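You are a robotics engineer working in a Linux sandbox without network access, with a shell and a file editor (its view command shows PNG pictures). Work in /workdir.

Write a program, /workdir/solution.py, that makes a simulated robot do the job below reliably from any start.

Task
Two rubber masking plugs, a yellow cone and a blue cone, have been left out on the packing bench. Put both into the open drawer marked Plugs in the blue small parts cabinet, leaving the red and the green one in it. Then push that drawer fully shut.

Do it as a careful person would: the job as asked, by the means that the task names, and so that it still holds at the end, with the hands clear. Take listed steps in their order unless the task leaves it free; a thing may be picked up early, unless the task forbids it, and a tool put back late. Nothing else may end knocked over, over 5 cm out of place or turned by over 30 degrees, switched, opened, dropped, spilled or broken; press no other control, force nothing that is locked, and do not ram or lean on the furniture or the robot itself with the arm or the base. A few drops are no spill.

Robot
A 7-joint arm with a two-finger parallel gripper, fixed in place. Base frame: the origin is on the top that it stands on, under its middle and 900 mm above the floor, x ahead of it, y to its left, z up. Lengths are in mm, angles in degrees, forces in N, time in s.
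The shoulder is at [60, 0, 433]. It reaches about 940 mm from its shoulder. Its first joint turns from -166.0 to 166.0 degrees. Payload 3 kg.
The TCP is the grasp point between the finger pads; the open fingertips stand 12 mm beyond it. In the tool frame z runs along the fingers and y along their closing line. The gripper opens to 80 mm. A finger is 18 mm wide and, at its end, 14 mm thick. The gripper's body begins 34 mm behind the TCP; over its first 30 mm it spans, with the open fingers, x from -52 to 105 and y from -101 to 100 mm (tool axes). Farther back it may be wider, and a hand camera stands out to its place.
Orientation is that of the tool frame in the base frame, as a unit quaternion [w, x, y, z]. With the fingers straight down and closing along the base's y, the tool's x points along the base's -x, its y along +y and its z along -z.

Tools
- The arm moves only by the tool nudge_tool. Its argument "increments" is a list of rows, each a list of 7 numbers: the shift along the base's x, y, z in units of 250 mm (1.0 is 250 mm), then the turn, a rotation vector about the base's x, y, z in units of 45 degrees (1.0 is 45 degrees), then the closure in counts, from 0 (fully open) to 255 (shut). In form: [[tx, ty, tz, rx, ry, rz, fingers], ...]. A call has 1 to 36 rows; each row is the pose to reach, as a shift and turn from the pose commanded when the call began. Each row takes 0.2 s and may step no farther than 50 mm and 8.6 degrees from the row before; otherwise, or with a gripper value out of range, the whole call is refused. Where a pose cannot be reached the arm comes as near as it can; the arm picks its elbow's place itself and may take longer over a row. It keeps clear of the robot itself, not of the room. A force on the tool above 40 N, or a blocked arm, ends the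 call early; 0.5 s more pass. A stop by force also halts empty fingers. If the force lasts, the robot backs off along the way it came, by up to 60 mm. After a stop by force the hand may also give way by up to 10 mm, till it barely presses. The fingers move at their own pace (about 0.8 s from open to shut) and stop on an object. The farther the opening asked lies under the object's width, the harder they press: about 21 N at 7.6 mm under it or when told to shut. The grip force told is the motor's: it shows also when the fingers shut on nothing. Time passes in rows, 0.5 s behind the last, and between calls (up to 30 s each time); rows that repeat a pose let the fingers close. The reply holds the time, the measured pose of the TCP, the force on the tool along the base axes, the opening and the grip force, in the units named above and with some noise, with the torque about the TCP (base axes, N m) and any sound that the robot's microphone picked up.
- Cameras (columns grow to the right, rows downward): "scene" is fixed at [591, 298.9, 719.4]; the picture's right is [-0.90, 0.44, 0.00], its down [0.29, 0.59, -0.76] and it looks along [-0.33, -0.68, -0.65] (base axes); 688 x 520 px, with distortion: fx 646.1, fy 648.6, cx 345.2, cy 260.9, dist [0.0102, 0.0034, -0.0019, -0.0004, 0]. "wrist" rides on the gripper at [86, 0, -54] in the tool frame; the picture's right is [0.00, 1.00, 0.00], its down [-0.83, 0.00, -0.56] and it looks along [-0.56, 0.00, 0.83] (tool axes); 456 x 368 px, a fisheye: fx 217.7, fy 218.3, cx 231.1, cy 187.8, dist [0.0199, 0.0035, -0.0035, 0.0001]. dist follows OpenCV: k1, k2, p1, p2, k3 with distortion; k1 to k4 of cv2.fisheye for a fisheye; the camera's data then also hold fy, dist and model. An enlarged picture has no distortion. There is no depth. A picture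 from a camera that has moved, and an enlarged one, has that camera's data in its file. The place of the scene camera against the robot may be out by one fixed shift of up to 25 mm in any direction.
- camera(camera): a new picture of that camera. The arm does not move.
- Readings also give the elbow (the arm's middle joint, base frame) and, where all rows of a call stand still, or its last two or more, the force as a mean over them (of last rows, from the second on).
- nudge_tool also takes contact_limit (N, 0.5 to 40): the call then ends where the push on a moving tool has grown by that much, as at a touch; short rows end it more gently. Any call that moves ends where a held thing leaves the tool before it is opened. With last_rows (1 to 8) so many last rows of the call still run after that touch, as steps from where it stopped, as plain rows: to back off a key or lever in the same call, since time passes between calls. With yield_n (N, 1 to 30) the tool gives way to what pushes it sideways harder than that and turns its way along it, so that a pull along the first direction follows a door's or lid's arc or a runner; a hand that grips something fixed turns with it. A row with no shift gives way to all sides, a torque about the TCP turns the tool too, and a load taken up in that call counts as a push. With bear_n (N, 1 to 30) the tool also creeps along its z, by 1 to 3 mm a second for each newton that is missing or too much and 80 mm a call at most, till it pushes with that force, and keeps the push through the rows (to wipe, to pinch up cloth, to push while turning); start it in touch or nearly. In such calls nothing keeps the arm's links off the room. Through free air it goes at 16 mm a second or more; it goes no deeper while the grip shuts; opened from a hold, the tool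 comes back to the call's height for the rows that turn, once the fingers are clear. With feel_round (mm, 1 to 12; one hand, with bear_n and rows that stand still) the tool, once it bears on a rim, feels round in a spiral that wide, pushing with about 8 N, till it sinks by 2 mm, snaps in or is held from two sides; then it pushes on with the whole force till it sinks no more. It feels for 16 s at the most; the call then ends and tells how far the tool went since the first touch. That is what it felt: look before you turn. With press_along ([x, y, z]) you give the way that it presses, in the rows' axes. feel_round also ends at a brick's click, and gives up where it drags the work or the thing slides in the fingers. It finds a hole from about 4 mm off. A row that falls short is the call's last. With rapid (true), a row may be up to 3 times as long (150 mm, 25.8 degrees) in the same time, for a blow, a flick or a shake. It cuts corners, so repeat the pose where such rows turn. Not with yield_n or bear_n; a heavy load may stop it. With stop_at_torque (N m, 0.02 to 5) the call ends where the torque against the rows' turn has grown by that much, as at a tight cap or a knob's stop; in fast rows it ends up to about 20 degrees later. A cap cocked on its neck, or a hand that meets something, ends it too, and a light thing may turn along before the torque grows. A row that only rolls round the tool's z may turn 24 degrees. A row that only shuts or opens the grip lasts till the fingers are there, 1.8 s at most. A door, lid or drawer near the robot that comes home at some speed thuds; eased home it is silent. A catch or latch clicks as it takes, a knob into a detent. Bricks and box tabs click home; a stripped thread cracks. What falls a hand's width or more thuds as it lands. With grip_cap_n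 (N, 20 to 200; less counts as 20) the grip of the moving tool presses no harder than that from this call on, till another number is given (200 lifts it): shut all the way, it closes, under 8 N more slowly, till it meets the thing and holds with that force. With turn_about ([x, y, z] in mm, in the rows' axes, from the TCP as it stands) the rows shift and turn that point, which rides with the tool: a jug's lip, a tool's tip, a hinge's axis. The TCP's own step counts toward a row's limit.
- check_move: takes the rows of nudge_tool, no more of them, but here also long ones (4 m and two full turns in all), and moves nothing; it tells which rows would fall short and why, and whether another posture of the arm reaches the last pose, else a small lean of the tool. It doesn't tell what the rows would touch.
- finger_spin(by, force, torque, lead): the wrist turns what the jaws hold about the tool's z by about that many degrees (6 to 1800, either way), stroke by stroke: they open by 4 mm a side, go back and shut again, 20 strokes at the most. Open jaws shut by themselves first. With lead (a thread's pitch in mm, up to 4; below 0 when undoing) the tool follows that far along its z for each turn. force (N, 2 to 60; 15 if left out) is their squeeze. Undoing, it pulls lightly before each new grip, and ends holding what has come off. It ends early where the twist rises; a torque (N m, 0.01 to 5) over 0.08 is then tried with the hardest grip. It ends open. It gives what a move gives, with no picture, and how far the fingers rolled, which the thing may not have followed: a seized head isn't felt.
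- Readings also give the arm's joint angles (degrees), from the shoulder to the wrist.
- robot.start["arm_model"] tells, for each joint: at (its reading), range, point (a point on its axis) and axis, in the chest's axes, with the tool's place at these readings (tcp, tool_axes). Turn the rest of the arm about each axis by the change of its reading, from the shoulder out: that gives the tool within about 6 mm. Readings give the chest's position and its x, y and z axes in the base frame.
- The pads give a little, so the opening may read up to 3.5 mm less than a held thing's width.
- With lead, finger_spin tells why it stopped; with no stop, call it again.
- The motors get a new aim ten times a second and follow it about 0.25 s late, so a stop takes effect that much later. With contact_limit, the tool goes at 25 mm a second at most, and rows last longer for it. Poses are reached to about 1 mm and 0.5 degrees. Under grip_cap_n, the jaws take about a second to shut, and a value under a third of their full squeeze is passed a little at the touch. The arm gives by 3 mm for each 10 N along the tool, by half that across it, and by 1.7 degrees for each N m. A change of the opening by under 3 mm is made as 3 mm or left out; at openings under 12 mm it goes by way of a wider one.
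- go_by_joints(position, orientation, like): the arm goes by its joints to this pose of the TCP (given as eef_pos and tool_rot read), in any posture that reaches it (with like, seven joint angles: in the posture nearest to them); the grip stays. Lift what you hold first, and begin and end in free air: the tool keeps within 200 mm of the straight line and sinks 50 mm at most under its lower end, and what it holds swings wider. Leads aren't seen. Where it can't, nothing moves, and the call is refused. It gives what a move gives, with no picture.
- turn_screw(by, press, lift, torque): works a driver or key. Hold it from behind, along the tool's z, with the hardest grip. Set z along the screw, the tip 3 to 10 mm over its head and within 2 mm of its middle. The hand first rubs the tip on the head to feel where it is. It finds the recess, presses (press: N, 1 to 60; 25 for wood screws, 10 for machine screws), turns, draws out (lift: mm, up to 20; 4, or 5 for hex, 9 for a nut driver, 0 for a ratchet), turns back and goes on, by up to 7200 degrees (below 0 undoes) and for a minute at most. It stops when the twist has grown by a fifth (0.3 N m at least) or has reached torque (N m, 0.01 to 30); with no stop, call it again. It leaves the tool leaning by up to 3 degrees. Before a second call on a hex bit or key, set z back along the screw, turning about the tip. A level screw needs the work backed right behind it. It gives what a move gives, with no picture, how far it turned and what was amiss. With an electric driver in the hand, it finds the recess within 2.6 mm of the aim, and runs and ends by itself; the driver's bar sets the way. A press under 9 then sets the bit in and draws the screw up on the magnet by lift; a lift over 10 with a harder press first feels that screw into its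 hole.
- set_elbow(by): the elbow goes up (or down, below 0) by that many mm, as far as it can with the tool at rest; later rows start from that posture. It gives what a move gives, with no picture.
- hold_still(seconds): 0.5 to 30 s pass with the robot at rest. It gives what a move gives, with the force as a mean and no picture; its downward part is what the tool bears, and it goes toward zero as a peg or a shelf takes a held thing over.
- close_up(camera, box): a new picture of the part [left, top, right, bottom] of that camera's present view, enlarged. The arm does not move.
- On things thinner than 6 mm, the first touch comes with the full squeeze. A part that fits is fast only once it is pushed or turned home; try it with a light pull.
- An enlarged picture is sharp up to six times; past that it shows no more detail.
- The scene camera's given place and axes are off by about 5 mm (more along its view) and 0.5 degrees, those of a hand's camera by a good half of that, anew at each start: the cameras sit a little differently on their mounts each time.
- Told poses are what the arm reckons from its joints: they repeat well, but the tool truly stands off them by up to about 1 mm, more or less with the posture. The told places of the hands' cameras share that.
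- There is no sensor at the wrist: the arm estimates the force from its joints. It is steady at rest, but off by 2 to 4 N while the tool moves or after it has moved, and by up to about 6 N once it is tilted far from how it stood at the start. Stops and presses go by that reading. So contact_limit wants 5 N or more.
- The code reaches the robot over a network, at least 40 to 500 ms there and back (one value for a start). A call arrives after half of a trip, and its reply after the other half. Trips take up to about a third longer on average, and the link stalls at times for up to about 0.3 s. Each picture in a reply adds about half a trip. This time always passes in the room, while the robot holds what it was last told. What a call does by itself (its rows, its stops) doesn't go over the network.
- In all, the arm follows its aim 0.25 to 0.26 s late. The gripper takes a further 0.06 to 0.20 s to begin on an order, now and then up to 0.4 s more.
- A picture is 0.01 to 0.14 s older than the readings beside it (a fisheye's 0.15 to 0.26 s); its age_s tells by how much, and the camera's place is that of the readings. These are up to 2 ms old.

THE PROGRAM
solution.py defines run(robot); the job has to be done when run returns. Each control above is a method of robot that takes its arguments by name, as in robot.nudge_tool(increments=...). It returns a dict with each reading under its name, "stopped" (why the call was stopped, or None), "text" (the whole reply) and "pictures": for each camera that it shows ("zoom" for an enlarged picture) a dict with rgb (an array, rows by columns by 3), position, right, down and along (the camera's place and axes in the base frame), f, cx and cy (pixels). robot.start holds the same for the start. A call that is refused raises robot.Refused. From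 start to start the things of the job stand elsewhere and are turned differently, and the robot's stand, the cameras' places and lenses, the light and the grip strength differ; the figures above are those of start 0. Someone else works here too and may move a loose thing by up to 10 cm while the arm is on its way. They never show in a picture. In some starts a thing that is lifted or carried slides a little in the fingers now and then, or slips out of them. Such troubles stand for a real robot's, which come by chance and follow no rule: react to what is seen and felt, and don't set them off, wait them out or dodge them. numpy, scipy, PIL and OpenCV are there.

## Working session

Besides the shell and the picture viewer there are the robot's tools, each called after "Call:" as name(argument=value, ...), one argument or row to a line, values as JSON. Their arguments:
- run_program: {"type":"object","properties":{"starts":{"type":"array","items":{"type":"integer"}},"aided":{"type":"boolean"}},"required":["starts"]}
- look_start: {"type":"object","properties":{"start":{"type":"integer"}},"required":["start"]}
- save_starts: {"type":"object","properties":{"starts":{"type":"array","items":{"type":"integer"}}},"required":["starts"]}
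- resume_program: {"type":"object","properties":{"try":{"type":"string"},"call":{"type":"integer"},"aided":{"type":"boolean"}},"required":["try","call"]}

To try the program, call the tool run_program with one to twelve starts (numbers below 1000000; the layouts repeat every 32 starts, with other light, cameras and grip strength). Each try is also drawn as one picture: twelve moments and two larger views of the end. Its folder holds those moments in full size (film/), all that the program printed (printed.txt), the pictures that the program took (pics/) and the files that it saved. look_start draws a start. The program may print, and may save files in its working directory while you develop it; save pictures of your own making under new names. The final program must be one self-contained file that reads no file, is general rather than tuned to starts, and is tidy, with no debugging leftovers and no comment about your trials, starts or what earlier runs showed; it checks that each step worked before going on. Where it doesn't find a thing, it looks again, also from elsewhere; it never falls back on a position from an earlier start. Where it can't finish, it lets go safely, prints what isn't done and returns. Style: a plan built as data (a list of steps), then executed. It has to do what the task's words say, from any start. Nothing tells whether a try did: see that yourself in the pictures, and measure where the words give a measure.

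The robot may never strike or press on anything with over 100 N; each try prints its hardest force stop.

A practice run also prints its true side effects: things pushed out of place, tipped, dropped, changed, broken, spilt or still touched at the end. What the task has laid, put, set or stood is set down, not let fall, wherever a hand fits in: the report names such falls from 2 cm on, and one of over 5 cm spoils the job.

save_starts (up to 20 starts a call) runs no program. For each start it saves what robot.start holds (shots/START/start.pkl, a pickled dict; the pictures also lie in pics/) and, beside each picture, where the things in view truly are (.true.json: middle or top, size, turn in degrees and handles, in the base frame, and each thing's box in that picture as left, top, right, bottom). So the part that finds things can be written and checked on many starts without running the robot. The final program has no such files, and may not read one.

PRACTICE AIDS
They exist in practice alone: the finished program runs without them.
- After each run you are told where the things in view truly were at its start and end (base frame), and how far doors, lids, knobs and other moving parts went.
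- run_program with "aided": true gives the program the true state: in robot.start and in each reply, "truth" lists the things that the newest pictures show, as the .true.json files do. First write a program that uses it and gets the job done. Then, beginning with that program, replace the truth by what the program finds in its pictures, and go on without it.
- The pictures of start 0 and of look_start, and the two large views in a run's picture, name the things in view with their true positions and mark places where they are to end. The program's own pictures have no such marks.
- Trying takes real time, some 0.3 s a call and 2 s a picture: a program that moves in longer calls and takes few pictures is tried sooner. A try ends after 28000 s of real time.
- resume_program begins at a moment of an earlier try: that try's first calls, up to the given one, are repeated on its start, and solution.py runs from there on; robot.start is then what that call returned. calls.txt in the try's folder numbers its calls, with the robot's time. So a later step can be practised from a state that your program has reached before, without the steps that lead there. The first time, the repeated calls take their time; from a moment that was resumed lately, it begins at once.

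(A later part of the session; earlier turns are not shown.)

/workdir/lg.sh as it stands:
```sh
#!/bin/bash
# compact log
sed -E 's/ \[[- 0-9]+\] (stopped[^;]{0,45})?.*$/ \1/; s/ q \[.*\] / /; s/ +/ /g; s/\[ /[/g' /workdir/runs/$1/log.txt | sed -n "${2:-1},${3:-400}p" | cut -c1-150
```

```bash
cd /workdir; ./lg.sh 025_start157 | grep -v '^find_cl\|^fit_cab\|^measure' | grep -v 'x[123] r' | cut -c1-170 | head -130
```

```text
 1 nudge [31.3 -333.8 480.8] w 80.0 F [-1.8, 0.0, -1.2] 
spot_cabinet (array([87.4, -499.4, 314. , 140. ]), 191)
spot_cabinet (array([98.4, -488.7, 315. , 130. ]), 154)
 see y[-188.5 240.9 13. ]x4 b[-54.2 140.5 13. ]x4 r[2.4 69.4 34. ]x4 g[-1.2 -14.6 34. ]x1
done: find the cabinet and the plugs
plan_grasp gap 1.8 m -8 [-54.1 141.3 20.4] ypr [-90. -13. -3.] s 130 n 1/11 4s
plan_grasp gap 10.6 m 11 [-54.1 141.4 20.9] ypr [82. 15. 0.] s 66 n 2/7 1s
plan_slide gap 3.9 m 1 [-0. 81. 42.] ypr [90. 25. -0.] s 66 n 2/7 0s
plan_slide gap 7.3 m 10 [-0. 183.7 49.5] ypr [-90. -52. 0.] s 130 n 1/5 1s
 18 nudge [0.1 193.2 100. ] w 0.0 F [-1.5, -0.1, 1.0] 
 19 nudge [-0.4 183.1 49.7] w 0.0 F [-1.7, 0.2, 3.2] 
 20 nudge [-0.2 111.7 49.7] w 0.0 F [1.4, 4.1, 0.8] 
 21 nudge [-0.4 181.5 50. ] w 0.0 F [-3.1, -1.5, -0.8] 
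 22 nudge [0.2 193. 99.3] w 0.0 F [-1.2, 0.0, -1.6] 
 25 nudge [-20.2 199.7 190.4] w 79.5 F [1.0, -0.3, -0.5] 
 see y[-188.6 239.6 13. ]x1 b[-54.3 140.6 13. ]x1 g[-0.2 -79.3 34. ]x1
plan_grasp gap 1.9 m -8 [-54. 142.3 20.4] ypr [-89. -11. -4.] s 130 n 1/12 5s
plan_grasp gap 10.6 m 11 [-54.1 142.5 20.9] ypr [82. 15. -0.] s 66 n 2/7 1s
 40 nudge [-61.9 149.8 100.1] w 36.2 F [-0.9, 0.2, 1.1] 
 42 nudge [-57.2 151.7 61.5] w 36.2 F [0.4, 0.3, 1.1] 
 44 nudge [-53.7 142.4 20.1] w 36.2 F [0.6, -0.1, 3.0] 
 45 nudge [-53.9 142.3 20.1] w 16.8 F [-0.5, -0.9, 1.6] 
 46 nudge [-62.5 150. 100. ] w 16.8 F [-1.2, -0.5, -0.3] 
plan_relay gap 13.4 m 12 [-80.3 251.3 20.1] ypr [105. 15. -0.] s 66 n 1/7 2s
 48 nudge [-79.6 251.5 20. ] w 16.8 F [-0.8, -0.1, 3.2] 
 49 nudge [-79.7 251.6 20. ] w 22.8 F [-0.7, -0.1, 3.4] 
 50 nudge [-81.6 250.9 104.4] w 22.8 F [0.3, 0.4, -1.9] 
plan_grasp gap 10.6 m 12 [-80.2 250.9 20.9] ypr [105. 15. -0.] s 130 n 1/7 0s
plan_slide gap 3.9 m 2 [-0. 81.1 42. ] ypr [90. 25. -0.] s 66 n 1/8 0s
 52 nudge [-3.2 106.8 111.5] w 0.0 F [1.6, 1.8, 1.6] 
 53 nudge [-1. 81.4 42.2] w 0.0 F [-0.4, 0.9, 1.4] 
 54 nudge [-0.1 147.1 42.6] w 0.0 F [-5.7, -5.3, 0.8] 
 55 nudge [-0.6 145.4 42.5] w 0.0 F [-2.4, -0.3, -0.5] 
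 56 nudge [-3.1 170.8 111.4] w 0.0 F [-0.5, 1.5, -1.1] 
 59 nudge [-20. 199.5 189.6] w 79.8 F [1.6, -0.3, -1.1] 
 see y[-188.3 240.6 13. ]x4 b[-81.2 250.2 13. ]x4 r[2.8 68.3 34. ]x4 g[-1.3 -15.5 34. ]x1
plan_grasp gap 10.6 m 11 [-80.3 250. 20.9] ypr [-8. 15. -0.] s 129 n 1/7 0s
 73 nudge [-80.1 255.1 103.3] w 35.5 F [-0.5, -0.2, 1.2] 
 see y[-188.4 240.9 13. ]x4 b[-81.1 250.8 13. ]x4 r[2.8 68.3 34. ]x4 g[-1.3 -15.5 34. ]x1
 75 nudge [-80.6 255.2 61.9] w 35.5 F [0.4, 0.0, 1.5] 
 see y[-189. 240.6 13. ]x4 b[-81.3 250.9 13. ]x4 r[2.8 68.3 34. ]x4 g[-1.3 -15.5 34. ]x1
 77 nudge [-80.4 250.4 20.4] w 35.5 F [1.1, -1.3, 2.3] 
 78 nudge [-80.6 250.6 20.3] w 16.8 F [1.0, -1.3, 2.3] 
 79 nudge [-80.1 255. 103.7] w 16.8 F [-0.1, 1.0, 0.8] 
plan_stowing gap 5.8 m 8 [-11.1 98. 43.8] ypr [90. 0. -0.] s 129 n 2/10 0s
 83 nudge [-11.9 97.8 64.8] w 16.2 F [-1.0, -0.3, 2.4] 
 84 nudge [-10.5 98.8 46.5] w 16.2 F [0.9, 0.8, 0.2] stopped in row 2: the force on the tool changed by a
 85 nudge [-10.7 98.1 46. ] w 22.2 F [0.4, 0.4, 0.1] 
 86 nudge [-11. 117.4 145.4] w 22.2 F [-0.1, -0.9, -0.7] 
 90 nudge [0.1 160. 170.1] w 80.0 F [0.4, -0.5, 0.4] 
 see y[-189.1 240.6 13. ]x4 r[3. 68.2 34. ]x4 b[-10.6 104.3 34. ]x1
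done: put the blue plug into the drawer
plan_sweep gap 3.5 m 12 [22.4 100. 41.5] ypr [90. 0. 0.] s 129 n 2/10 0s
 94 nudge [22.1 121.3 143. ] w 0.0 F [-0.2, 1.6, 0.6] 
 95 nudge [22.8 99.9 57.9] w 0.0 F [0.0, -0.2, 2.5] 
 96 nudge [21.9 100.4 41.9] w 0.0 F [-1.0, -0.8, 1.0] 
 97 nudge [-10.1 100. 42. ] w 0.0 F [1.5, -1.3, 2.8] 
 98 nudge [21.8 99.6 40.9] w 0.0 F [-1.3, 2.7, 0.4] 
 99 nudge [21.9 121.9 143.3] w 0.0 F [-1.5, -1.6, 0.6] 
 103 nudge [-0.1 159.8 169.7] w 80.0 F [-0.3, 0.4, -0.8] 
 see y[-189.4 240.6 13. ]x4 r[3. 68.3 34. ]x4 b[-34.4 103.7 34. ]x1
done: make room beside it
plan_grasp gap 10.2 m 5 [-188.5 239.1 20.5] ypr [120. -30. -0.] s 129 n 1/7 0s
 108 nudge [-185.3 225.2 100.5] w 36.0 F [0.1, -1.2, 0.5] 
 see y[-187.3 239.6 13. ]x4 r[3. 68.3 34. ]x4 b[-34.4 103.7 34. ]x1
 110 nudge [-184.9 225.3 59.2] w 36.0 F [0.2, 1.5, 2.4] 
 see y[-187. 239.4 13. ]x4 r[3. 68.3 34. ]x4 b[-34.4 103.7 34. ]x1
 112 nudge [-188.1 239.5 20. ] w 36.0 F [-1.5, 0.7, 1.9] 
 113 nudge [-188.2 239.5 19.9] w 16.8 F [-1.5, 0.8, 1.7] 
 114 nudge [-185.5 224.6 100.7] w 16.8 F [1.9, -1.4, -0.1] 
plan_relay gap 17.7 m 12 [-140.5 210.3 20. ] ypr [150. -30. -0.] s 129 n 1/7 1s
 116 nudge [-140.9 210.7 19.8] w 16.8 F [1.3, 0.2, 3.4] 
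 117 nudge [-141. 210.8 19.8] w 22.8 F [1.3, 0.0, 3.5] 
 118 nudge [-140.3 209.8 103.9] w 22.8 F [0.5, 0.1, 1.0] 
plan_grasp gap 10.6 m 11 [-139.1 209.8 20.9] ypr [165. -15. -0.] s 129 n 1/7 0s
 120 nudge [-133.8 209.3 103.9] w 35.8 F [-3.3, 0.0, 0.8] 
 see r[3. 68.3 34. ]x4 b[-34.4 103.7 34. ]x1 y[-141.7 210.3 13. ]x1
 122 nudge [-134. 210.5 61.2] w 35.8 F [-0.6, 1.1, 1.3] 
 see r[3. 68.3 34. ]x4 b[-34.4 103.7 34. ]x1 y[-141.9 210.1 13. ]x2
 124 nudge [-139.4 210. 21. ] w 35.8 F [1.9, 0.6, 2.1] 
 125 nudge [-139.4 210. 21. ] w 16.0 F [2.0, 0.5, 2.1] 
 126 nudge [-133.5 208.8 104. ] w 16.0 F [-1.2, 1.9, -0.8] 
plan_stowing gap 6.8 m 11 [11.3 98. 44.8] ypr [90. 0. -0.] s 129 n 1/10 0s
 128 nudge [11.4 98.5 66.4] w 16.0 F [-0.1, 0.0, 0.5] 
 129 nudge [11. 97.6 45.1] w 16.0 F [-0.7, -0.8, 0.7] 
 130 nudge [11.1 97.6 45. ] w 22.0 F [-0.5, -0.5, 0.7] 
 131 nudge [11.8 117.2 148.3] w 22.0 F [-0.9, -1.1, -0.1] 
 135 nudge [-0.6 159.8 169.7] w 80.0 F [0.3, -1.3, 1.1] 
 see r[3. 68.3 34. ]x4 b[-34.1 103.7 34. ]x2 y[11.8 95. 34. ]x1
done: put the yellow plug into the drawer
 see r[3.1 68.4 34. ]x4 b[-34. 103.8 34. ]x3 y[11.8 94.9 34. ]x2
done: see that the plugs are in the drawer
plan_slide gap 7.3 m 12 [-0. 182.4 49.5] ypr [-90. -52. 0.] s 129 n 1/5 0s
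 140 nudge [-3.7 189.9 100. ] w 0.0 F [-2.7, 0.3, -0.8] 
 141 nudge [-0.7 182. 49. ] w 0.0 F [-2.2, 0.5, 2.5] 
 142 nudge [0.1 53.2 50.1] w 0.0 F [0.1, 5.3, 2.9] 
 143 nudge [0.2 45.6 50.7] w 0.0 F [-0.2, 3.1, 6.0] stopped in row 15: the force on the tool changed by 
 144 nudge [-2.3 182. 47.9] w 0.0 F [-1.9, -0.7, -0.3] 
 145 nudge [-3.4 189.5 100.2] w 0.0 F [-2.3, -1.3, -2.0] 
 148 nudge [-20.1 199.7 190.3] w 80.0 F [-0.5, -1.2, 0.2] 
done: push the drawer shut
real 427s
```

```bash
cd /workdir; ls runs | tail -8; ls runs/025_start131; grep -n 'blocked' -r runs/02[2-5]*/log.txt | cut -c1-260; cat t_opt3.py; cat t_parts.py | head -60
```

```text
024_start35
024_start38
025_start128
025_start131
025_start147
025_start155
025_start157
025_start163
calls.txt
film
film.png
log.txt
pics
printed.txt
shots.pkl
solution.py
runs/022_start35/log.txt:109: 129 nudge [-285.1  102.4   88.6] w 35.8 F [0.9, 1.1, 1.3] [ 54  30  17 159 120 -11 -50] stopped in row 6: the arm was blocked (forearm on something outside); the commanded pose i  
runs/022_start35/log.txt:254: 273 nudge [-301.4  107.7   57.7] w 36.5 F [-0.5, 0.7, -0.7] [ 57  36  12 159 112  -4 -44] stopped in row 18: the arm was blocked; the commanded pose is now the measured one  
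runs/024_start35/log.txt:223: 234 nudge [-255.4   92.   113.8] w 36.2 F [0.5, 2.0, 0.8] [ 78  20  -3 163 128  -1 -58] stopped in row 8: the arm was blocked (forearm on something outside); the commanded pose i  
runs/025_start131/log.txt:59: 78 nudge [-309.2  108.9   52.7] w 36.0 F [1.1, -1.3, 2.0] [ 42  40  22 160  99 -13 -37] stopped in row 6: the arm was blocked (forearm on something outside); the commanded pose i  
from t_opt import *
def poses(plug,x):
    p,R,c=S.grasp_poses(plug,x[:,:5])
    side=S.unit(R[...,1]*[1,1,0])
    return p+side*x[:,5:6],R
def opt3(s,centre,shift,depth,roll,seed=0,iters=14,slide=130,axis=S.UP):
    cab,cl,pl=world(s);cab=replace(cab,slide=slide);plug=S.Plug(np.r_[centre,13 if axis[2]>.7 else 9.5],axis) if centre is not None else pl[0];rng=np.random.default_rng(seed)
    room=S.Room(cab,cl,(),tuple(np.arange(36+2*shift,19,-14))+(19.,))
    lo=np.array([0,-80,-roll,depth,-5,-shift]);hi=-lo;hi[0]=360;hi[3]=17
    x=rng.uniform(lo,hi,(20000,6))
    p,R=poses(plug,x);h=room.hand_clearance(p,R);i=np.argsort(-h)[:2000];x=x[i]
    q,pose=S.postures(p[i],R[i],(-60,-40,-20,0,20,40,60));x=x[pose];g=np.minimum(h[i][pose],room.arm_clearance(q))
    for it in range(iters):
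        keep=[]
        for j in np.argsort(-g):
            if sum(np.abs(q[j]-q[m]).max()<25 for m in keep)<4: keep.append(j)
            if len(keep)>=32: break
        x,q,g=x[keep],q[keep],g[keep];sp=0.8**it
        x2=np.clip(x.repeat(30,0)+rng.normal(size=(30*len(x),6))*sp*[6,5,5,2,1.5,4],lo-[99,0,0,0,0,0],hi+[99,0,0,0,0,0]);q2=q.repeat(30,0);q2[:,2]+=rng.normal(size=len(q2))*sp*10
        p,R=poses(plug,x2);q2,ok=S.solve_joints(q2,p,R,8,True)
        g2=np.where(ok,np.minimum(room.hand_clearance(p,R),room.arm_clearance(q2)),-99)
        x,q,g=np.vstack([x,x2]),np.vstack([q,q2]),np.r_[g,g2]
    j=g.argmax();y=x[j].copy();y[0]=(y[0]-cab.yaw)%360
    print(s,cab.local(plug.centre)[:2],'shift',shift,f'g {g[j]:.1f}',y,q[j].round(),'\n      ',parts(room,q[j][None]),flush=True)
if __name__=='__main__':
    for s,c in ((3,None),(6,(62,-156))):
        for shift,depth,roll in ((0.01,3.5,30),(22,15,10),(22,12,20),(22,3.5,30)):
            opt3(s,c,shift,depth,roll)
from t_opt import *
for s in map(int,sys.argv[1:]):
    cab,cl,pl=world(s)
    q0=S.postures(cab.to_base([[0,210,230]]),S.tool_axes([cab.yaw+180.]),(0,))[0][0]
    room=S.Room(cab,cl,(),(36.,))
    w=S.plan_grasp(room,pl[0],q0);print(desc(w,cab));print(parts(room,w.q[-1][None]),w.q[-1],pl[0].centre,cl[-1])
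    p,R=S.tool_pose(w.q[-1]);B=S.HAND_BALLS;P=p[0]+B[:,:3]@R[0].T
    print('col97',(np.linalg.norm(P-np.clip(P,[60,0,170],[60,0,350]),axis=-1)-97-B[:,3]).min(),'plate',(S.box_distance(P,*S.PLATE)-B[:,3]).min())
```

Call:
look_start(
  start=3,
)

```text
t: 0.0
eef_pos: [-25.9, 524.8, 378.3]
tool_rot: [0.0, 0.0, 1.0, 0.001]
force: [0.0, 0.0, 0.0]
wrist_torque: [0.0, 0.0, 0.0]
grip_width: 80.1
grasp_force: 0.1
joint angles: [99.2, 0.6, 0.0, 126.0, 0.0, 53.3, 99.3]
elbow: [46.1, 85.1, 747.9]
chest position: [0.1, -0.0, 433.1]
chest axes: [[1.0, 0.0004, 0.0], [-0.0004, 1.0, 0.0], [0.0, 0.0, 1.0]]
pictures: runs/026_start3/pics/000_scene.png, runs/026_start3/pics/000_wrist.png
```

View /workdir/runs/026_start3/pics/000_scene.png

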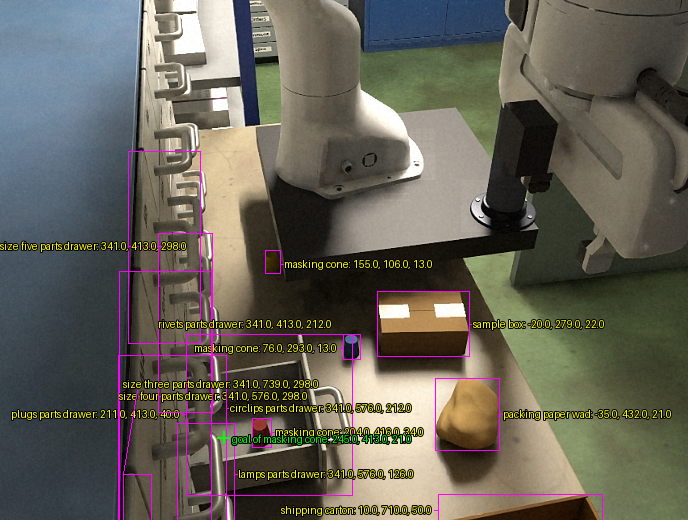

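View /workdir/runs/025_start131/film.png

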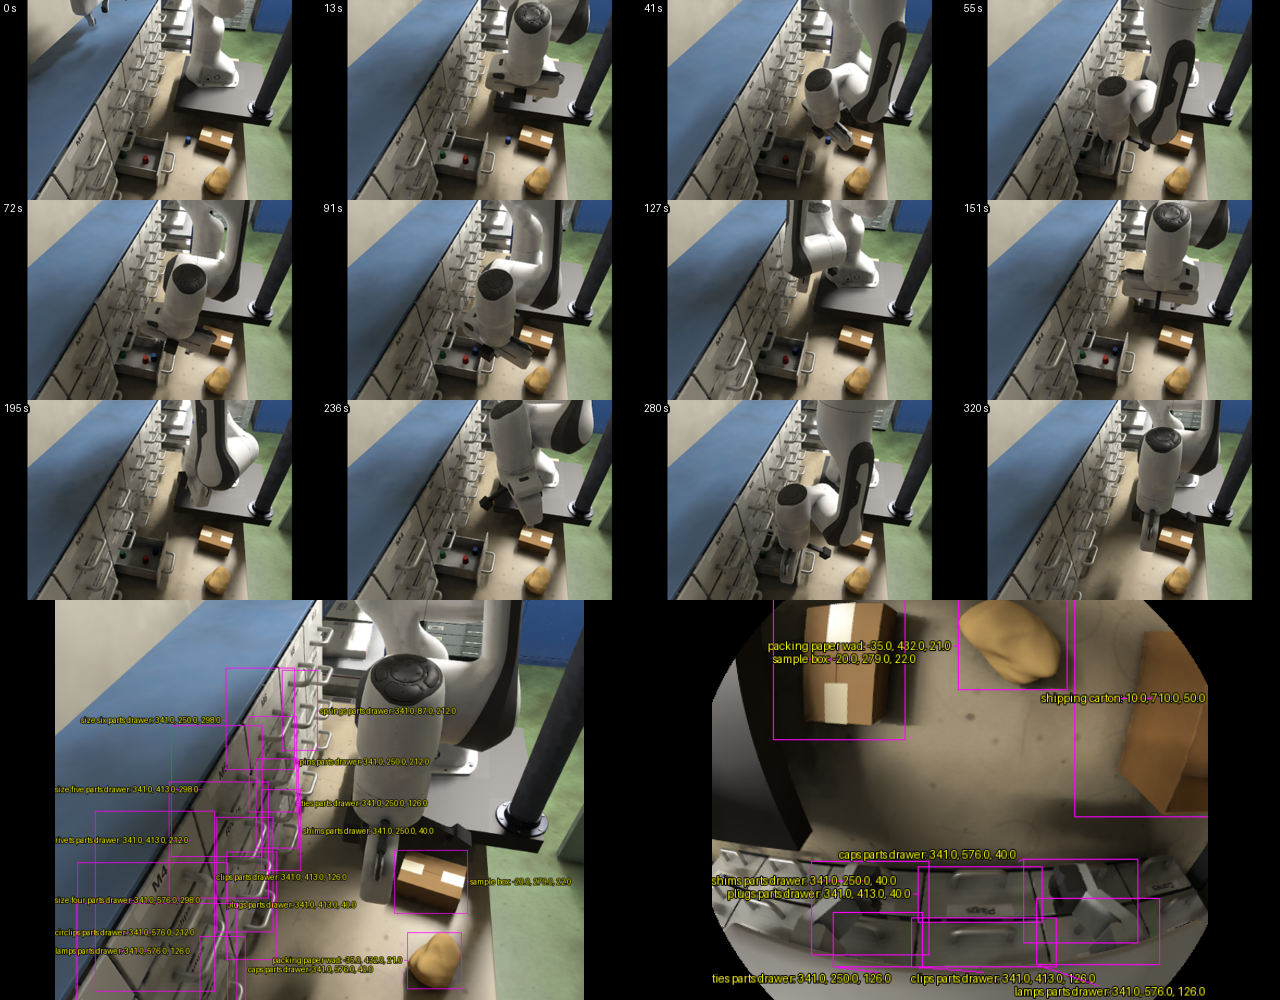

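Call:
run_program(
  starts=[1000,1001,1002,1003,1004,1005,1006,1007,1008,1009,1010,1011],
)

```text
start 1000: the program ran to its end; ended at 202 s after 94 calls; force stops 0; side effects: none; picture: runs/027_start1000/film.png
truly, at the start (base frame, mm): masking cone middle [299.0, -176.0, 13.0], turned 180.0 degrees; parts plugs top [513.0, -245.0, 21.0], turned 180.0 degrees; masking cone middle [400.0, -119.0, 13.0], turned -97.0 degrees; plugs parts drawer middle [513.0, -211.0, 40.0], slid to 130.0 (shut 0.0, open 152.0); packing paper wad middle [532.0, 35.0, 21.0]; size five parts drawer middle [513.0, -341.0, 298.0], slid to 0.0 (shut 0.0, open 152.0); size four parts drawer middle [676.0, -341.0, 298.0], slid to 0.0 (shut 0.0, open 152.0); rivets parts drawer middle [513.0, -341.0, 212.0], slid to 0.0 (shut 0.0, open 152.0); masking cone middle [516.0, -204.0, 34.0], turned -180.0 degrees; size six parts drawer middle [350.0, -341.0, 298.0], slid to 0.0 (shut 0.0, open 152.0); sample box middle [330.0, -22.0, 22.0], turned 170.0 degrees; circlips parts drawer middle [676.0, -341.0, 212.0], slid to 0.0 (shut 0.0, open 152.0); shipping carton middle [810.0, -10.0, 50.0], turned 180.0 degrees; pins parts drawer middle [350.0, -341.0, 212.0], slid to 0.0 (shut 0.0, open 152.0); clips parts drawer middle [513.0, -341.0, 126.0], slid to 0.0 (shut 0.0, open 152.0)
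truly, at the end (base frame, mm): plugs parts drawer middle [513.0, -341.0, 40.0], slid to -0.0 (shut 0.0, open 152.0); packing paper wad middle [532.0, 35.0, 21.0]; sample box middle [330.0, -22.0, 22.0], turned 170.0 degrees; rivets parts drawer middle [513.0, -341.0, 212.0], slid to 0.0 (shut 0.0, open 152.0); clips parts drawer middle [513.0, -341.0, 126.0], slid to 0.0 (shut 0.0, open 152.0); size five parts drawer middle [513.0, -341.0, 298.0], slid to 0.0 (shut 0.0, open 152.0); pins parts drawer middle [350.0, -341.0, 212.0], slid to 0.0 (shut 0.0, open 152.0); ties parts drawer middle [350.0, -341.0, 126.0], slid to 0.0 (shut 0.0, open 152.0); size six parts drawer middle [350.0, -341.0, 298.0], slid to 0.0 (shut 0.0, open 152.0); circlips parts drawer middle [676.0, -341.0, 212.0], slid to 0.0 (shut 0.0, open 152.0); lamps parts drawer middle [676.0, -341.0, 126.0], slid to 0.0 (shut 0.0, open 152.0); shims parts drawer middle [350.0, -341.0, 40.0], slid to 0.0 (shut 0.0, open 152.0); size four parts drawer middle [676.0, -341.0, 298.0], slid to 0.0 (shut 0.0, open 152.0); caps parts drawer middle [676.0, -341.0, 40.0], slid to 0.0 (shut 0.0, open 152.0); shipping carton middle [810.0, -10.0, 50.0], turned 180.0 degrees; springs parts drawer middle [187.0, -341.0, 212.0], slid to 0.0 (shut 0.0, open 152.0)
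truly, parts that move: plugs parts drawer slides from 0 (shut) to 152 (open) mm: 130 at the start, -0 to 130 on the way, -0 at the end; size five parts drawer slides from 0 (shut) to 152 (open) mm: 0 at the start, 0 to 0 on the way, 0 at the end; size four parts drawer slides from 0 (shut) to 152 (open) mm: 0 at the start, 0 to 0 on the way, 0 at the end; rivets parts drawer slides from 0 (shut) to 152 (open) mm: 0 at the start, 0 to 0 on the way, 0 at the end; size six parts drawer slides from 0 (shut) to 152 (open) mm: 0 at the start, 0 to 0 on the way, 0 at the end; circlips parts drawer slides from 0 (shut) to 152 (open) mm: 0 at the start, 0 to 0 on the way, 0 at the end; pins parts drawer slides from 0 (shut) to 152 (open) mm: 0 at the start, 0 to 0 on the way, 0 at the end; clips parts drawer slides from 0 (shut) to 152 (open) mm: 0 at the start, 0 to 0 on the way, 0 at the end
done: find the cabinet and the plugs
  setback: the blue plug is not where it was
done: put the blue plug into the drawer
done: make room beside it
done: put the yellow plug into the drawer
done: see that the plugs are in the drawer
done: push the drawer shut

start 1001: the program ran to its end; ended at 191 s after 95 calls; force stops 0; side effects: none; picture: runs/027_start1001/film.png
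truly, at the start (base frame, mm): masking cone middle [72.0, -249.0, 13.0], turned 85.0 degrees; parts plugs top [190.0, -536.0, 21.0], turned 135.0 degrees; masking cone middle [226.0, -271.0, 13.0], turned 165.0 degrees; plugs parts drawer middle [213.0, -512.0, 40.0], slid to 130.0 (shut 0.0, open 152.0); size six parts drawer middle [6.0, -489.0, 298.0], slid to 0.0 (shut 0.0, open 152.0); size five parts drawer middle [122.0, -604.0, 298.0], slid to 0.0 (shut 0.0, open 152.0); pins parts drawer middle [6.0, -489.0, 212.0], slid to 0.0 (shut 0.0, open 152.0); rivets parts drawer middle [122.0, -604.0, 212.0], slid to 0.0 (shut 0.0, open 152.0); size eight parts drawer middle [-109.0, -374.0, 298.0], slid to 0.0 (shut 0.0, open 152.0); size four parts drawer middle [237.0, -719.0, 298.0], slid to 0.0 (shut 0.0, open 152.0); ties parts drawer middle [6.0, -489.0, 126.0], slid to 0.0 (shut 0.0, open 152.0); clips parts drawer middle [122.0, -604.0, 126.0], slid to 0.0 (shut 0.0, open 152.0); springs parts drawer middle [-109.0, -374.0, 212.0], slid to 0.0 (shut 0.0, open 152.0); circlips parts drawer middle [237.0, -719.0, 212.0], slid to 0.0 (shut 0.0, open 152.0); masking cone middle [220.0, -509.0, 34.0], turned 135.0 degrees; masking cone middle [160.0, -564.0, 34.0], turned 132.0 degrees
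truly, at the end (base frame, mm): plugs parts drawer middle [122.0, -604.0, 40.0], slid to -0.0 (shut 0.0, open 152.0); packing paper wad middle [401.0, -352.0, 21.0]; rivets parts drawer middle [122.0, -604.0, 212.0], slid to 0.0 (shut 0.0, open 152.0); clips parts drawer middle [122.0, -604.0, 126.0], slid to 0.0 (shut 0.0, open 152.0); size five parts drawer middle [122.0, -604.0, 298.0], slid to 0.0 (shut 0.0, open 152.0); pins parts drawer middle [6.0, -489.0, 212.0], slid to 0.0 (shut 0.0, open 152.0); sample box middle [195.0, -167.0, 22.0], turned 125.0 degrees; ties parts drawer middle [6.0, -489.0, 126.0], slid to 0.0 (shut 0.0, open 152.0); size six parts drawer middle [6.0, -489.0, 298.0], slid to 0.0 (shut 0.0, open 152.0); circlips parts drawer middle [237.0, -719.0, 212.0], slid to 0.0 (shut 0.0, open 152.0); lamps parts drawer middle [237.0, -719.0, 126.0], slid to 0.0 (shut 0.0, open 152.0); shims parts drawer middle [6.0, -489.0, 40.0], slid to 0.0 (shut 0.0, open 152.0); size four parts drawer middle [237.0, -719.0, 298.0], slid to 0.0 (shut 0.0, open 152.0); caps parts drawer middle [237.0, -719.0, 40.0], slid to -0.0 (shut 0.0, open 152.0); shipping carton middle [566.0, -580.0, 50.0], turned 135.0 degrees; steel shim middle [-45.0, -543.0, 22.0], turned 143.0 degrees
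truly, parts that move: plugs parts drawer slides from 0 (shut) to 152 (open) mm: 130 at the start, -0 to 130 on the way, -0 at the end; size six parts drawer slides from 0 (shut) to 152 (open) mm: 0 at the start, 0 to 0 on the way, 0 at the end; size five parts drawer slides from 0 (shut) to 152 (open) mm: 0 at the start, 0 to 0 on the way, 0 at the end; pins parts drawer slides from 0 (shut) to 152 (open) mm: 0 at the start, 0 to 0 on the way, 0 at the end; rivets parts drawer slides from 0 (shut) to 152 (open) mm: 0 at the start, 0 to 0 on the way, 0 at the end; size eight parts drawer slides from 0 (shut) to 152 (open) mm: 0 at the start, 0 to 0 on the way, 0 at the end; size four parts drawer slides from 0 (shut) to 152 (open) mm: 0 at the start, 0 to 0 on the way, 0 at the end; ties parts drawer slides from 0 (shut) to 152 (open) mm: 0 at the start, 0 to 0 on the way, 0 at the end
done: find the cabinet and the plugs
  setback: the blue plug is not where it was
done: put the blue plug into the drawer
done: make room beside it
done: put the yellow plug into the drawer
done: see that the plugs are in the drawer
done: push the drawer shut

start 1002: the program ran to its end; ended at 198 s after 94 calls; force stops 0; side effects: none; picture: runs/027_start1002/film.png
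truly, at the start (base frame, mm): masking cone middle [352.0, -154.0, 13.0], turned -52.0 degrees; parts plugs top [513.0, -245.0, 21.0], turned 180.0 degrees; masking cone middle [455.0, -58.0, 13.0], turned 144.0 degrees; plugs parts drawer middle [513.0, -211.0, 40.0], slid to 130.0 (shut 0.0, open 152.0); size five parts drawer middle [513.0, -341.0, 298.0], slid to 0.0 (shut 0.0, open 152.0); packing paper wad middle [532.0, 35.0, 21.0]; size four parts drawer middle [676.0, -341.0, 298.0], slid to 0.0 (shut 0.0, open 152.0); rivets parts drawer middle [513.0, -341.0, 212.0], slid to 0.0 (shut 0.0, open 152.0); circlips parts drawer middle [676.0, -341.0, 212.0], slid to 0.0 (shut 0.0, open 152.0); masking cone middle [516.0, -204.0, 34.0], turned -180.0 degrees; size six parts drawer middle [350.0, -341.0, 298.0], slid to 0.0 (shut 0.0, open 152.0); sample box middle [330.0, -10.0, 22.0], turned 170.0 degrees; clips parts drawer middle [513.0, -341.0, 126.0], slid to 0.0 (shut 0.0, open 152.0); pins parts drawer middle [350.0, -341.0, 212.0], slid to 0.0 (shut 0.0, open 152.0); shipping carton middle [810.0, -10.0, 50.0], turned 180.0 degrees; lamps parts drawer middle [676.0, -341.0, 126.0], slid to 0.0 (shut 0.0, open 152.0)
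truly, at the end (base frame, mm): plugs parts drawer middle [513.0, -341.0, 40.0], slid to -0.0 (shut 0.0, open 152.0); packing paper wad middle [532.0, 35.0, 21.0]; sample box middle [330.0, -10.0, 22.0], turned 170.0 degrees; rivets parts drawer middle [513.0, -341.0, 212.0], slid to 0.0 (shut 0.0, open 152.0); clips parts drawer middle [513.0, -341.0, 126.0], slid to 0.0 (shut 0.0, open 152.0); size five parts drawer middle [513.0, -341.0, 298.0], slid to 0.0 (shut 0.0, open 152.0); ties parts drawer middle [350.0, -341.0, 126.0], slid to 0.0 (shut 0.0, open 152.0); circlips parts drawer middle [676.0, -341.0, 212.0], slid to 0.0 (shut 0.0, open 152.0); lamps parts drawer middle [676.0, -341.0, 126.0], slid to 0.0 (shut 0.0, open 152.0); shims parts drawer middle [350.0, -341.0, 40.0], slid to 0.0 (shut 0.0, open 152.0); size four parts drawer middle [676.0, -341.0, 298.0], slid to 0.0 (shut 0.0, open 152.0); caps parts drawer middle [676.0, -341.0, 40.0], slid to 0.0 (shut 0.0, open 152.0); shipping carton middle [810.0, -10.0, 50.0], turned 180.0 degrees; masking cone middle [512.0, -415.0, 34.0], turned 177.0 degrees; steel shim middle [352.0, -416.0, 22.0], turned -172.0 degrees; springs parts drawer middle [187.0, -341.0, 212.0], slid to 0.0 (shut 0.0, open 152.0)
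truly, parts that move: plugs parts drawer slides from 0 (shut) to 152 (open) mm: 130 at the start, -0 to 130 on the way, -0 at the end; size five parts drawer slides from 0 (shut) to 152 (open) mm: 0 at the start, 0 to 0 on the way, 0 at the end; size four parts drawer slides from 0 (shut) to 152 (open) mm: 0 at the start, 0 to 0 on the way, 0 at the end; rivets parts drawer slides from 0 (shut) to 152 (open) mm: 0 at the start, 0 to 0 on the way, 0 at the end; circlips parts drawer slides from 0 (shut) to 152 (open) mm: 0 at the start, 0 to 0 on the way, 0 at the end; size six parts drawer slides from 0 (shut) to 152 (open) mm: 0 at the start, 0 to 0 on the way, 0 at the end; clips parts drawer slides from 0 (shut) to 152 (open) mm: 0 at the start, 0 to 0 on the way, 0 at the end; pins parts drawer slides from 0 (shut) to 152 (open) mm: 0 at the start, 0 to 0 on the way, 0 at the end
done: find the cabinet and the plugs
done: put the blue plug into the drawer
done: make room beside it
  setback: the yellow plug is not where it was
done: put the yellow plug into the drawer
done: see that the plugs are in the drawer
done: push the drawer shut

start 1003: the program ran to its end; ended at 178 s after 79 calls; force stops 0; side effects: none; picture: runs/027_start1003/film.png
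truly, at the start (base frame, mm): masking cone middle [300.0, 65.0, 13.0], turned 171.0 degrees; parts plugs top [536.0, 189.0, 21.0], turned -135.0 degrees; masking cone middle [397.0, 252.0, 13.0], turned -92.0 degrees; plugs parts drawer middle [512.0, 213.0, 40.0], slid to 130.0 (shut 0.0, open 152.0); size five parts drawer middle [604.0, 121.0, 298.0], slid to 0.0 (shut 0.0, open 152.0); size six parts drawer middle [489.0, 6.0, 298.0], slid to 0.0 (shut 0.0, open 152.0); rivets parts drawer middle [604.0, 121.0, 212.0], slid to 0.0 (shut 0.0, open 152.0); pins parts drawer middle [489.0, 6.0, 212.0], slid to 0.0 (shut 0.0, open 152.0); small hex bolt middle [658.0, 70.0, 283.0], turned -124.0 degrees; hex bolt middle [542.0, -46.0, 283.0], turned -123.0 degrees; clips parts drawer middle [604.0, 121.0, 126.0], slid to 0.0 (shut 0.0, open 152.0); ties parts drawer middle [489.0, 6.0, 126.0], slid to 0.0 (shut 0.0, open 152.0); size four parts drawer middle [719.0, 236.0, 298.0], slid to 0.0 (shut 0.0, open 152.0); size eight parts drawer middle [374.0, -109.0, 298.0], slid to 0.0 (shut 0.0, open 152.0); circlips parts drawer middle [719.0, 236.0, 212.0], slid to 0.0 (shut 0.0, open 152.0); springs parts drawer middle [374.0, -109.0, 212.0], slid to 0.0 (shut 0.0, open 152.0)
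truly, at the end (base frame, mm): plugs parts drawer middle [604.0, 121.0, 40.0], slid to -0.0 (shut 0.0, open 152.0); packing paper wad middle [352.0, 401.0, 21.0]; sample box middle [255.0, 283.0, 22.0], turned -145.0 degrees; rivets parts drawer middle [604.0, 121.0, 212.0], slid to 0.0 (shut 0.0, open 152.0); clips parts drawer middle [604.0, 121.0, 126.0], slid to 0.0 (shut 0.0, open 152.0); pins parts drawer middle [489.0, 6.0, 212.0], slid to 0.0 (shut 0.0, open 152.0); ties parts drawer middle [489.0, 6.0, 126.0], slid to 0.0 (shut 0.0, open 152.0); size six parts drawer middle [489.0, 6.0, 298.0], slid to 0.0 (shut 0.0, open 152.0); circlips parts drawer middle [719.0, 236.0, 212.0], slid to 0.0 (shut 0.0, open 152.0); lamps parts drawer middle [719.0, 236.0, 126.0], slid to 0.0 (shut 0.0, open 152.0); shims parts drawer middle [489.0, 6.0, 40.0], slid to 0.0 (shut 0.0, open 152.0); size four parts drawer middle [719.0, 236.0, 298.0], slid to 0.0 (shut 0.0, open 152.0); caps parts drawer middle [719.0, 236.0, 40.0], slid to 0.0 (shut 0.0, open 152.0); shipping carton middle [580.0, 566.0, 50.0], turned -135.0 degrees; steel shim middle [543.0, -45.0, 22.0], turned -127.0 degrees; springs parts drawer middle [374.0, -109.0, 212.0], slid to 0.0 (shut 0.0, open 152.0)
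truly, parts that move: plugs parts drawer slides from 0 (shut) to 152 (open) mm: 130 at the start, -0 to 130 on the way, -0 at the end; size five parts drawer slides from 0 (shut) to 152 (open) mm: 0 at the start, 0 to 0 on the way, 0 at the end; size six parts drawer slides from 0 (shut) to 152 (open) mm: 0 at the start, 0 to 0 on the way, 0 at the end; rivets parts drawer slides from 0 (shut) to 152 (open) mm: 0 at the start, 0 to 0 on the way, 0 at the end; pins parts drawer slides from 0 (shut) to 152 (open) mm: 0 at the start, 0 to 0 on the way, 0 at the end; clips parts drawer slides from 0 (shut) to 152 (open) mm: 0 at the start, 0 to 0 on the way, 0 at the end; ties parts drawer slides from 0 (shut) to 152 (open) mm: 0 at the start, 0 to 0 on the way, 0 at the end; size four parts drawer slides from 0 (shut) to 152 (open) mm: 0 at the start, 0 to 0 on the way, 0 at the end
done: find the cabinet and the plugs
done: put the blue plug into the drawer
done: make room beside it
done: put the yellow plug into the drawer
done: see that the plugs are in the drawer
done: push the drawer shut

start 1004: the program ran to its end; ended at 198 s after 95 calls; force stops 0; side effects: none; picture: runs/027_start1004/film.png
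truly, at the start (base frame, mm): masking cone middle [385.0, -92.0, 13.0], turned -102.0 degrees; parts plugs top [563.0, -195.0, 21.0], turned 180.0 degrees; masking cone middle [446.0, -92.0, 13.0], turned -28.0 degrees; plugs parts drawer middle [563.0, -161.0, 40.0], slid to 130.0 (shut 0.0, open 152.0); size six parts drawer middle [400.0, -291.0, 298.0], slid to 0.0 (shut 0.0, open 152.0); size five parts drawer middle [563.0, -291.0, 298.0], slid to 0.0 (shut 0.0, open 152.0); pins parts drawer middle [400.0, -291.0, 212.0], slid to 0.0 (shut 0.0, open 152.0); size eight parts drawer middle [237.0, -291.0, 298.0], slid to 0.0 (shut 0.0, open 152.0); hex bolt middle [238.0, -290.0, 285.0], turned 176.0 degrees; rivets parts drawer middle [563.0, -291.0, 212.0], slid to 0.0 (shut 0.0, open 152.0); springs parts drawer middle [237.0, -291.0, 212.0], slid to 0.0 (shut 0.0, open 152.0); ties parts drawer middle [400.0, -291.0, 126.0], slid to 0.0 (shut 0.0, open 152.0); clips parts drawer middle [563.0, -291.0, 126.0], slid to 0.0 (shut 0.0, open 152.0); size four parts drawer middle [726.0, -291.0, 298.0], slid to 0.0 (shut 0.0, open 152.0); tips parts drawer middle [237.0, -291.0, 126.0], slid to 0.0 (shut 0.0, open 152.0); circlips parts drawer middle [726.0, -291.0, 212.0], slid to 0.0 (shut 0.0, open 152.0)
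truly, at the end (base frame, mm): plugs parts drawer middle [563.0, -291.0, 40.0], slid to -0.0 (shut 0.0, open 152.0); packing paper wad middle [582.0, 85.0, 21.0]; sample box middle [380.0, 18.0, 22.0], turned 170.0 degrees; rivets parts drawer middle [563.0, -291.0, 212.0], slid to 0.0 (shut 0.0, open 152.0); clips parts drawer middle [563.0, -291.0, 126.0], slid to 0.0 (shut 0.0, open 152.0); size five parts drawer middle [563.0, -291.0, 298.0], slid to 0.0 (shut 0.0, open 152.0); pins parts drawer middle [400.0, -291.0, 212.0], slid to 0.0 (shut 0.0, open 152.0); ties parts drawer middle [400.0, -291.0, 126.0], slid to 0.0 (shut 0.0, open 152.0); size six parts drawer middle [400.0, -291.0, 298.0], slid to 0.0 (shut 0.0, open 152.0); circlips parts drawer middle [726.0, -291.0, 212.0], slid to 0.0 (shut 0.0, open 152.0); lamps parts drawer middle [726.0, -291.0, 126.0], slid to 0.0 (shut 0.0, open 152.0); shims parts drawer middle [400.0, -291.0, 40.0], slid to 0.0 (shut 0.0, open 152.0); size four parts drawer middle [726.0, -291.0, 298.0], slid to 0.0 (shut 0.0, open 152.0); caps parts drawer middle [726.0, -291.0, 40.0], slid to 0.0 (shut 0.0, open 152.0); shipping carton middle [860.0, 40.0, 50.0], turned 180.0 degrees; steel shim middle [402.0, -366.0, 22.0], turned -172.0 degrees
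truly, parts that move: plugs parts drawer slides from 0 (shut) to 152 (open) mm: 130 at the start, -0 to 130.1 on the way, -0 at the end; size six parts drawer slides from 0 (shut) to 152 (open) mm: 0 at the start, 0 to 0 on the way, 0 at the end; size five parts drawer slides from 0 (shut) to 152 (open) mm: 0 at the start, 0 to 0 on the way, 0 at the end; pins parts drawer slides from 0 (shut) to 152 (open) mm: 0 at the start, 0 to 0 on the way, 0 at the end; size eight parts drawer slides from 0 (shut) to 152 (open) mm: 0 at the start, 0 to 0 on the way, 0 at the end; rivets parts drawer slides from 0 (shut) to 152 (open) mm: 0 at the start, 0 to 0 on the way, 0 at the end; springs parts drawer slides from 0 (shut) to 152 (open) mm: 0 at the start, 0 to 0 on the way, 0 at the end; ties parts drawer slides from 0 (shut) to 152 (open) mm: 0 at the start, 0 to 0 on the way, 0 at the end
done: find the cabinet and the plugs
done: put the blue plug into the drawer
done: make room beside it
  setback: the yellow plug is not where it was
done: put the yellow plug into the drawer
done: see that the plugs are in the drawer
done: push the drawer shut

start 1005: the program ran to its end; ended at 199 s after 92 calls; force stops 0; side effects: none; picture: runs/027_start1005/film.png
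truly, at the start (base frame, mm): masking cone middle [146.0, -146.0, 13.0], turned -32.0 degrees; parts plugs top [190.0, -536.0, 21.0], turned 135.0 degrees; masking cone middle [193.0, -370.0, 13.0], turned -17.0 degrees; plugs parts drawer middle [213.0, -512.0, 40.0], slid to 130.0 (shut 0.0, open 152.0); size six parts drawer middle [6.0, -489.0, 298.0], slid to 0.0 (shut 0.0, open 152.0); pins parts drawer middle [6.0, -489.0, 212.0], slid to 0.0 (shut 0.0, open 152.0); size five parts drawer middle [121.0, -604.0, 298.0], slid to 0.0 (shut 0.0, open 152.0); size eight parts drawer middle [-109.0, -374.0, 298.0], slid to 0.0 (shut 0.0, open 152.0); rivets parts drawer middle [121.0, -604.0, 212.0], slid to 0.0 (shut 0.0, open 152.0); springs parts drawer middle [-109.0, -374.0, 212.0], slid to 0.0 (shut 0.0, open 152.0); ties parts drawer middle [6.0, -489.0, 126.0], slid to 0.0 (shut 0.0, open 152.0); clips parts drawer middle [121.0, -604.0, 126.0], slid to 0.0 (shut 0.0, open 152.0); spray nozzle middle [-106.0, -371.0, 128.0], turned 123.0 degrees; tips parts drawer middle [-109.0, -374.0, 126.0], slid to 0.0 (shut 0.0, open 152.0); masking cone middle [220.0, -509.0, 34.0], turned 135.0 degrees; sample box middle [222.0, -194.0, 22.0], turned 125.0 degrees
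truly, at the end (base frame, mm): plugs parts drawer middle [121.0, -604.0, 40.0], slid to -0.0 (shut 0.0, open 152.0); packing paper wad middle [401.0, -352.0, 21.0]; rivets parts drawer middle [121.0, -604.0, 212.0], slid to 0.0 (shut 0.0, open 152.0); clips parts drawer middle [121.0, -604.0, 126.0], slid to 0.0 (shut 0.0, open 152.0); sample box middle [222.0, -194.0, 22.0], turned 125.0 degrees; size five parts drawer middle [121.0, -604.0, 298.0], slid to 0.0 (shut 0.0, open 152.0); pins parts drawer middle [6.0, -489.0, 212.0], slid to 0.0 (shut 0.0, open 152.0); ties parts drawer middle [6.0, -489.0, 126.0], slid to 0.0 (shut 0.0, open 152.0); size six parts drawer middle [6.0, -489.0, 298.0], slid to 0.0 (shut 0.0, open 152.0); circlips parts drawer middle [237.0, -719.0, 212.0], slid to 0.0 (shut 0.0, open 152.0); lamps parts drawer middle [237.0, -719.0, 126.0], slid to 0.0 (shut 0.0, open 152.0); shims parts drawer middle [6.0, -489.0, 40.0], slid to -0.0 (shut 0.0, open 152.0); size four parts drawer middle [237.0, -719.0, 298.0], slid to 0.0 (shut 0.0, open 152.0); caps parts drawer middle [237.0, -719.0, 40.0], slid to 0.0 (shut 0.0, open 152.0); shipping carton middle [566.0, -580.0, 50.0], turned 135.0 degrees; steel shim middle [-45.0, -543.0, 22.0], turned 143.0 degrees
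truly, parts that move: plugs parts drawer slides from 0 (shut) to 152 (open) mm: 130 at the start, -0 to 130 on the way, -0 at the end; size six parts drawer slides from 0 (shut) to 152 (open) mm: 0 at the start, 0 to 0 on the way, 0 at the end; pins parts drawer slides from 0 (shut) to 152 (open) mm: 0 at the start, 0 to 0 on the way, 0 at the end; size five parts drawer slides from 0 (shut) to 152 (open) mm: 0 at the start, 0 to 0 on the way, 0 at the end; size eight parts drawer slides from 0 (shut) to 152 (open) mm: 0 at the start, 0 to 0 on the way, 0 at the end; rivets parts drawer slides from 0 (shut) to 152 (open) mm: 0 at the start, 0 to 0 on the way, 0 at the end; springs parts drawer slides from 0 (shut) to 152 (open) mm: 0 at the start, 0 to 0 on the way, 0 at the end; ties parts drawer slides from 0 (shut) to 152 (open) mm: 0 at the start, 0 to 0 on the way, 0 at the end
done: find the cabinet and the plugs
done: put the blue plug into the drawer
done: make room beside it
done: put the yellow plug into the drawer
done: see that the plugs are in the drawer
done: push the drawer shut

start 1006: the program ran to its end; ended at 190 s after 90 calls; force stops 0; side effects: none; picture: runs/027_start1006/film.png
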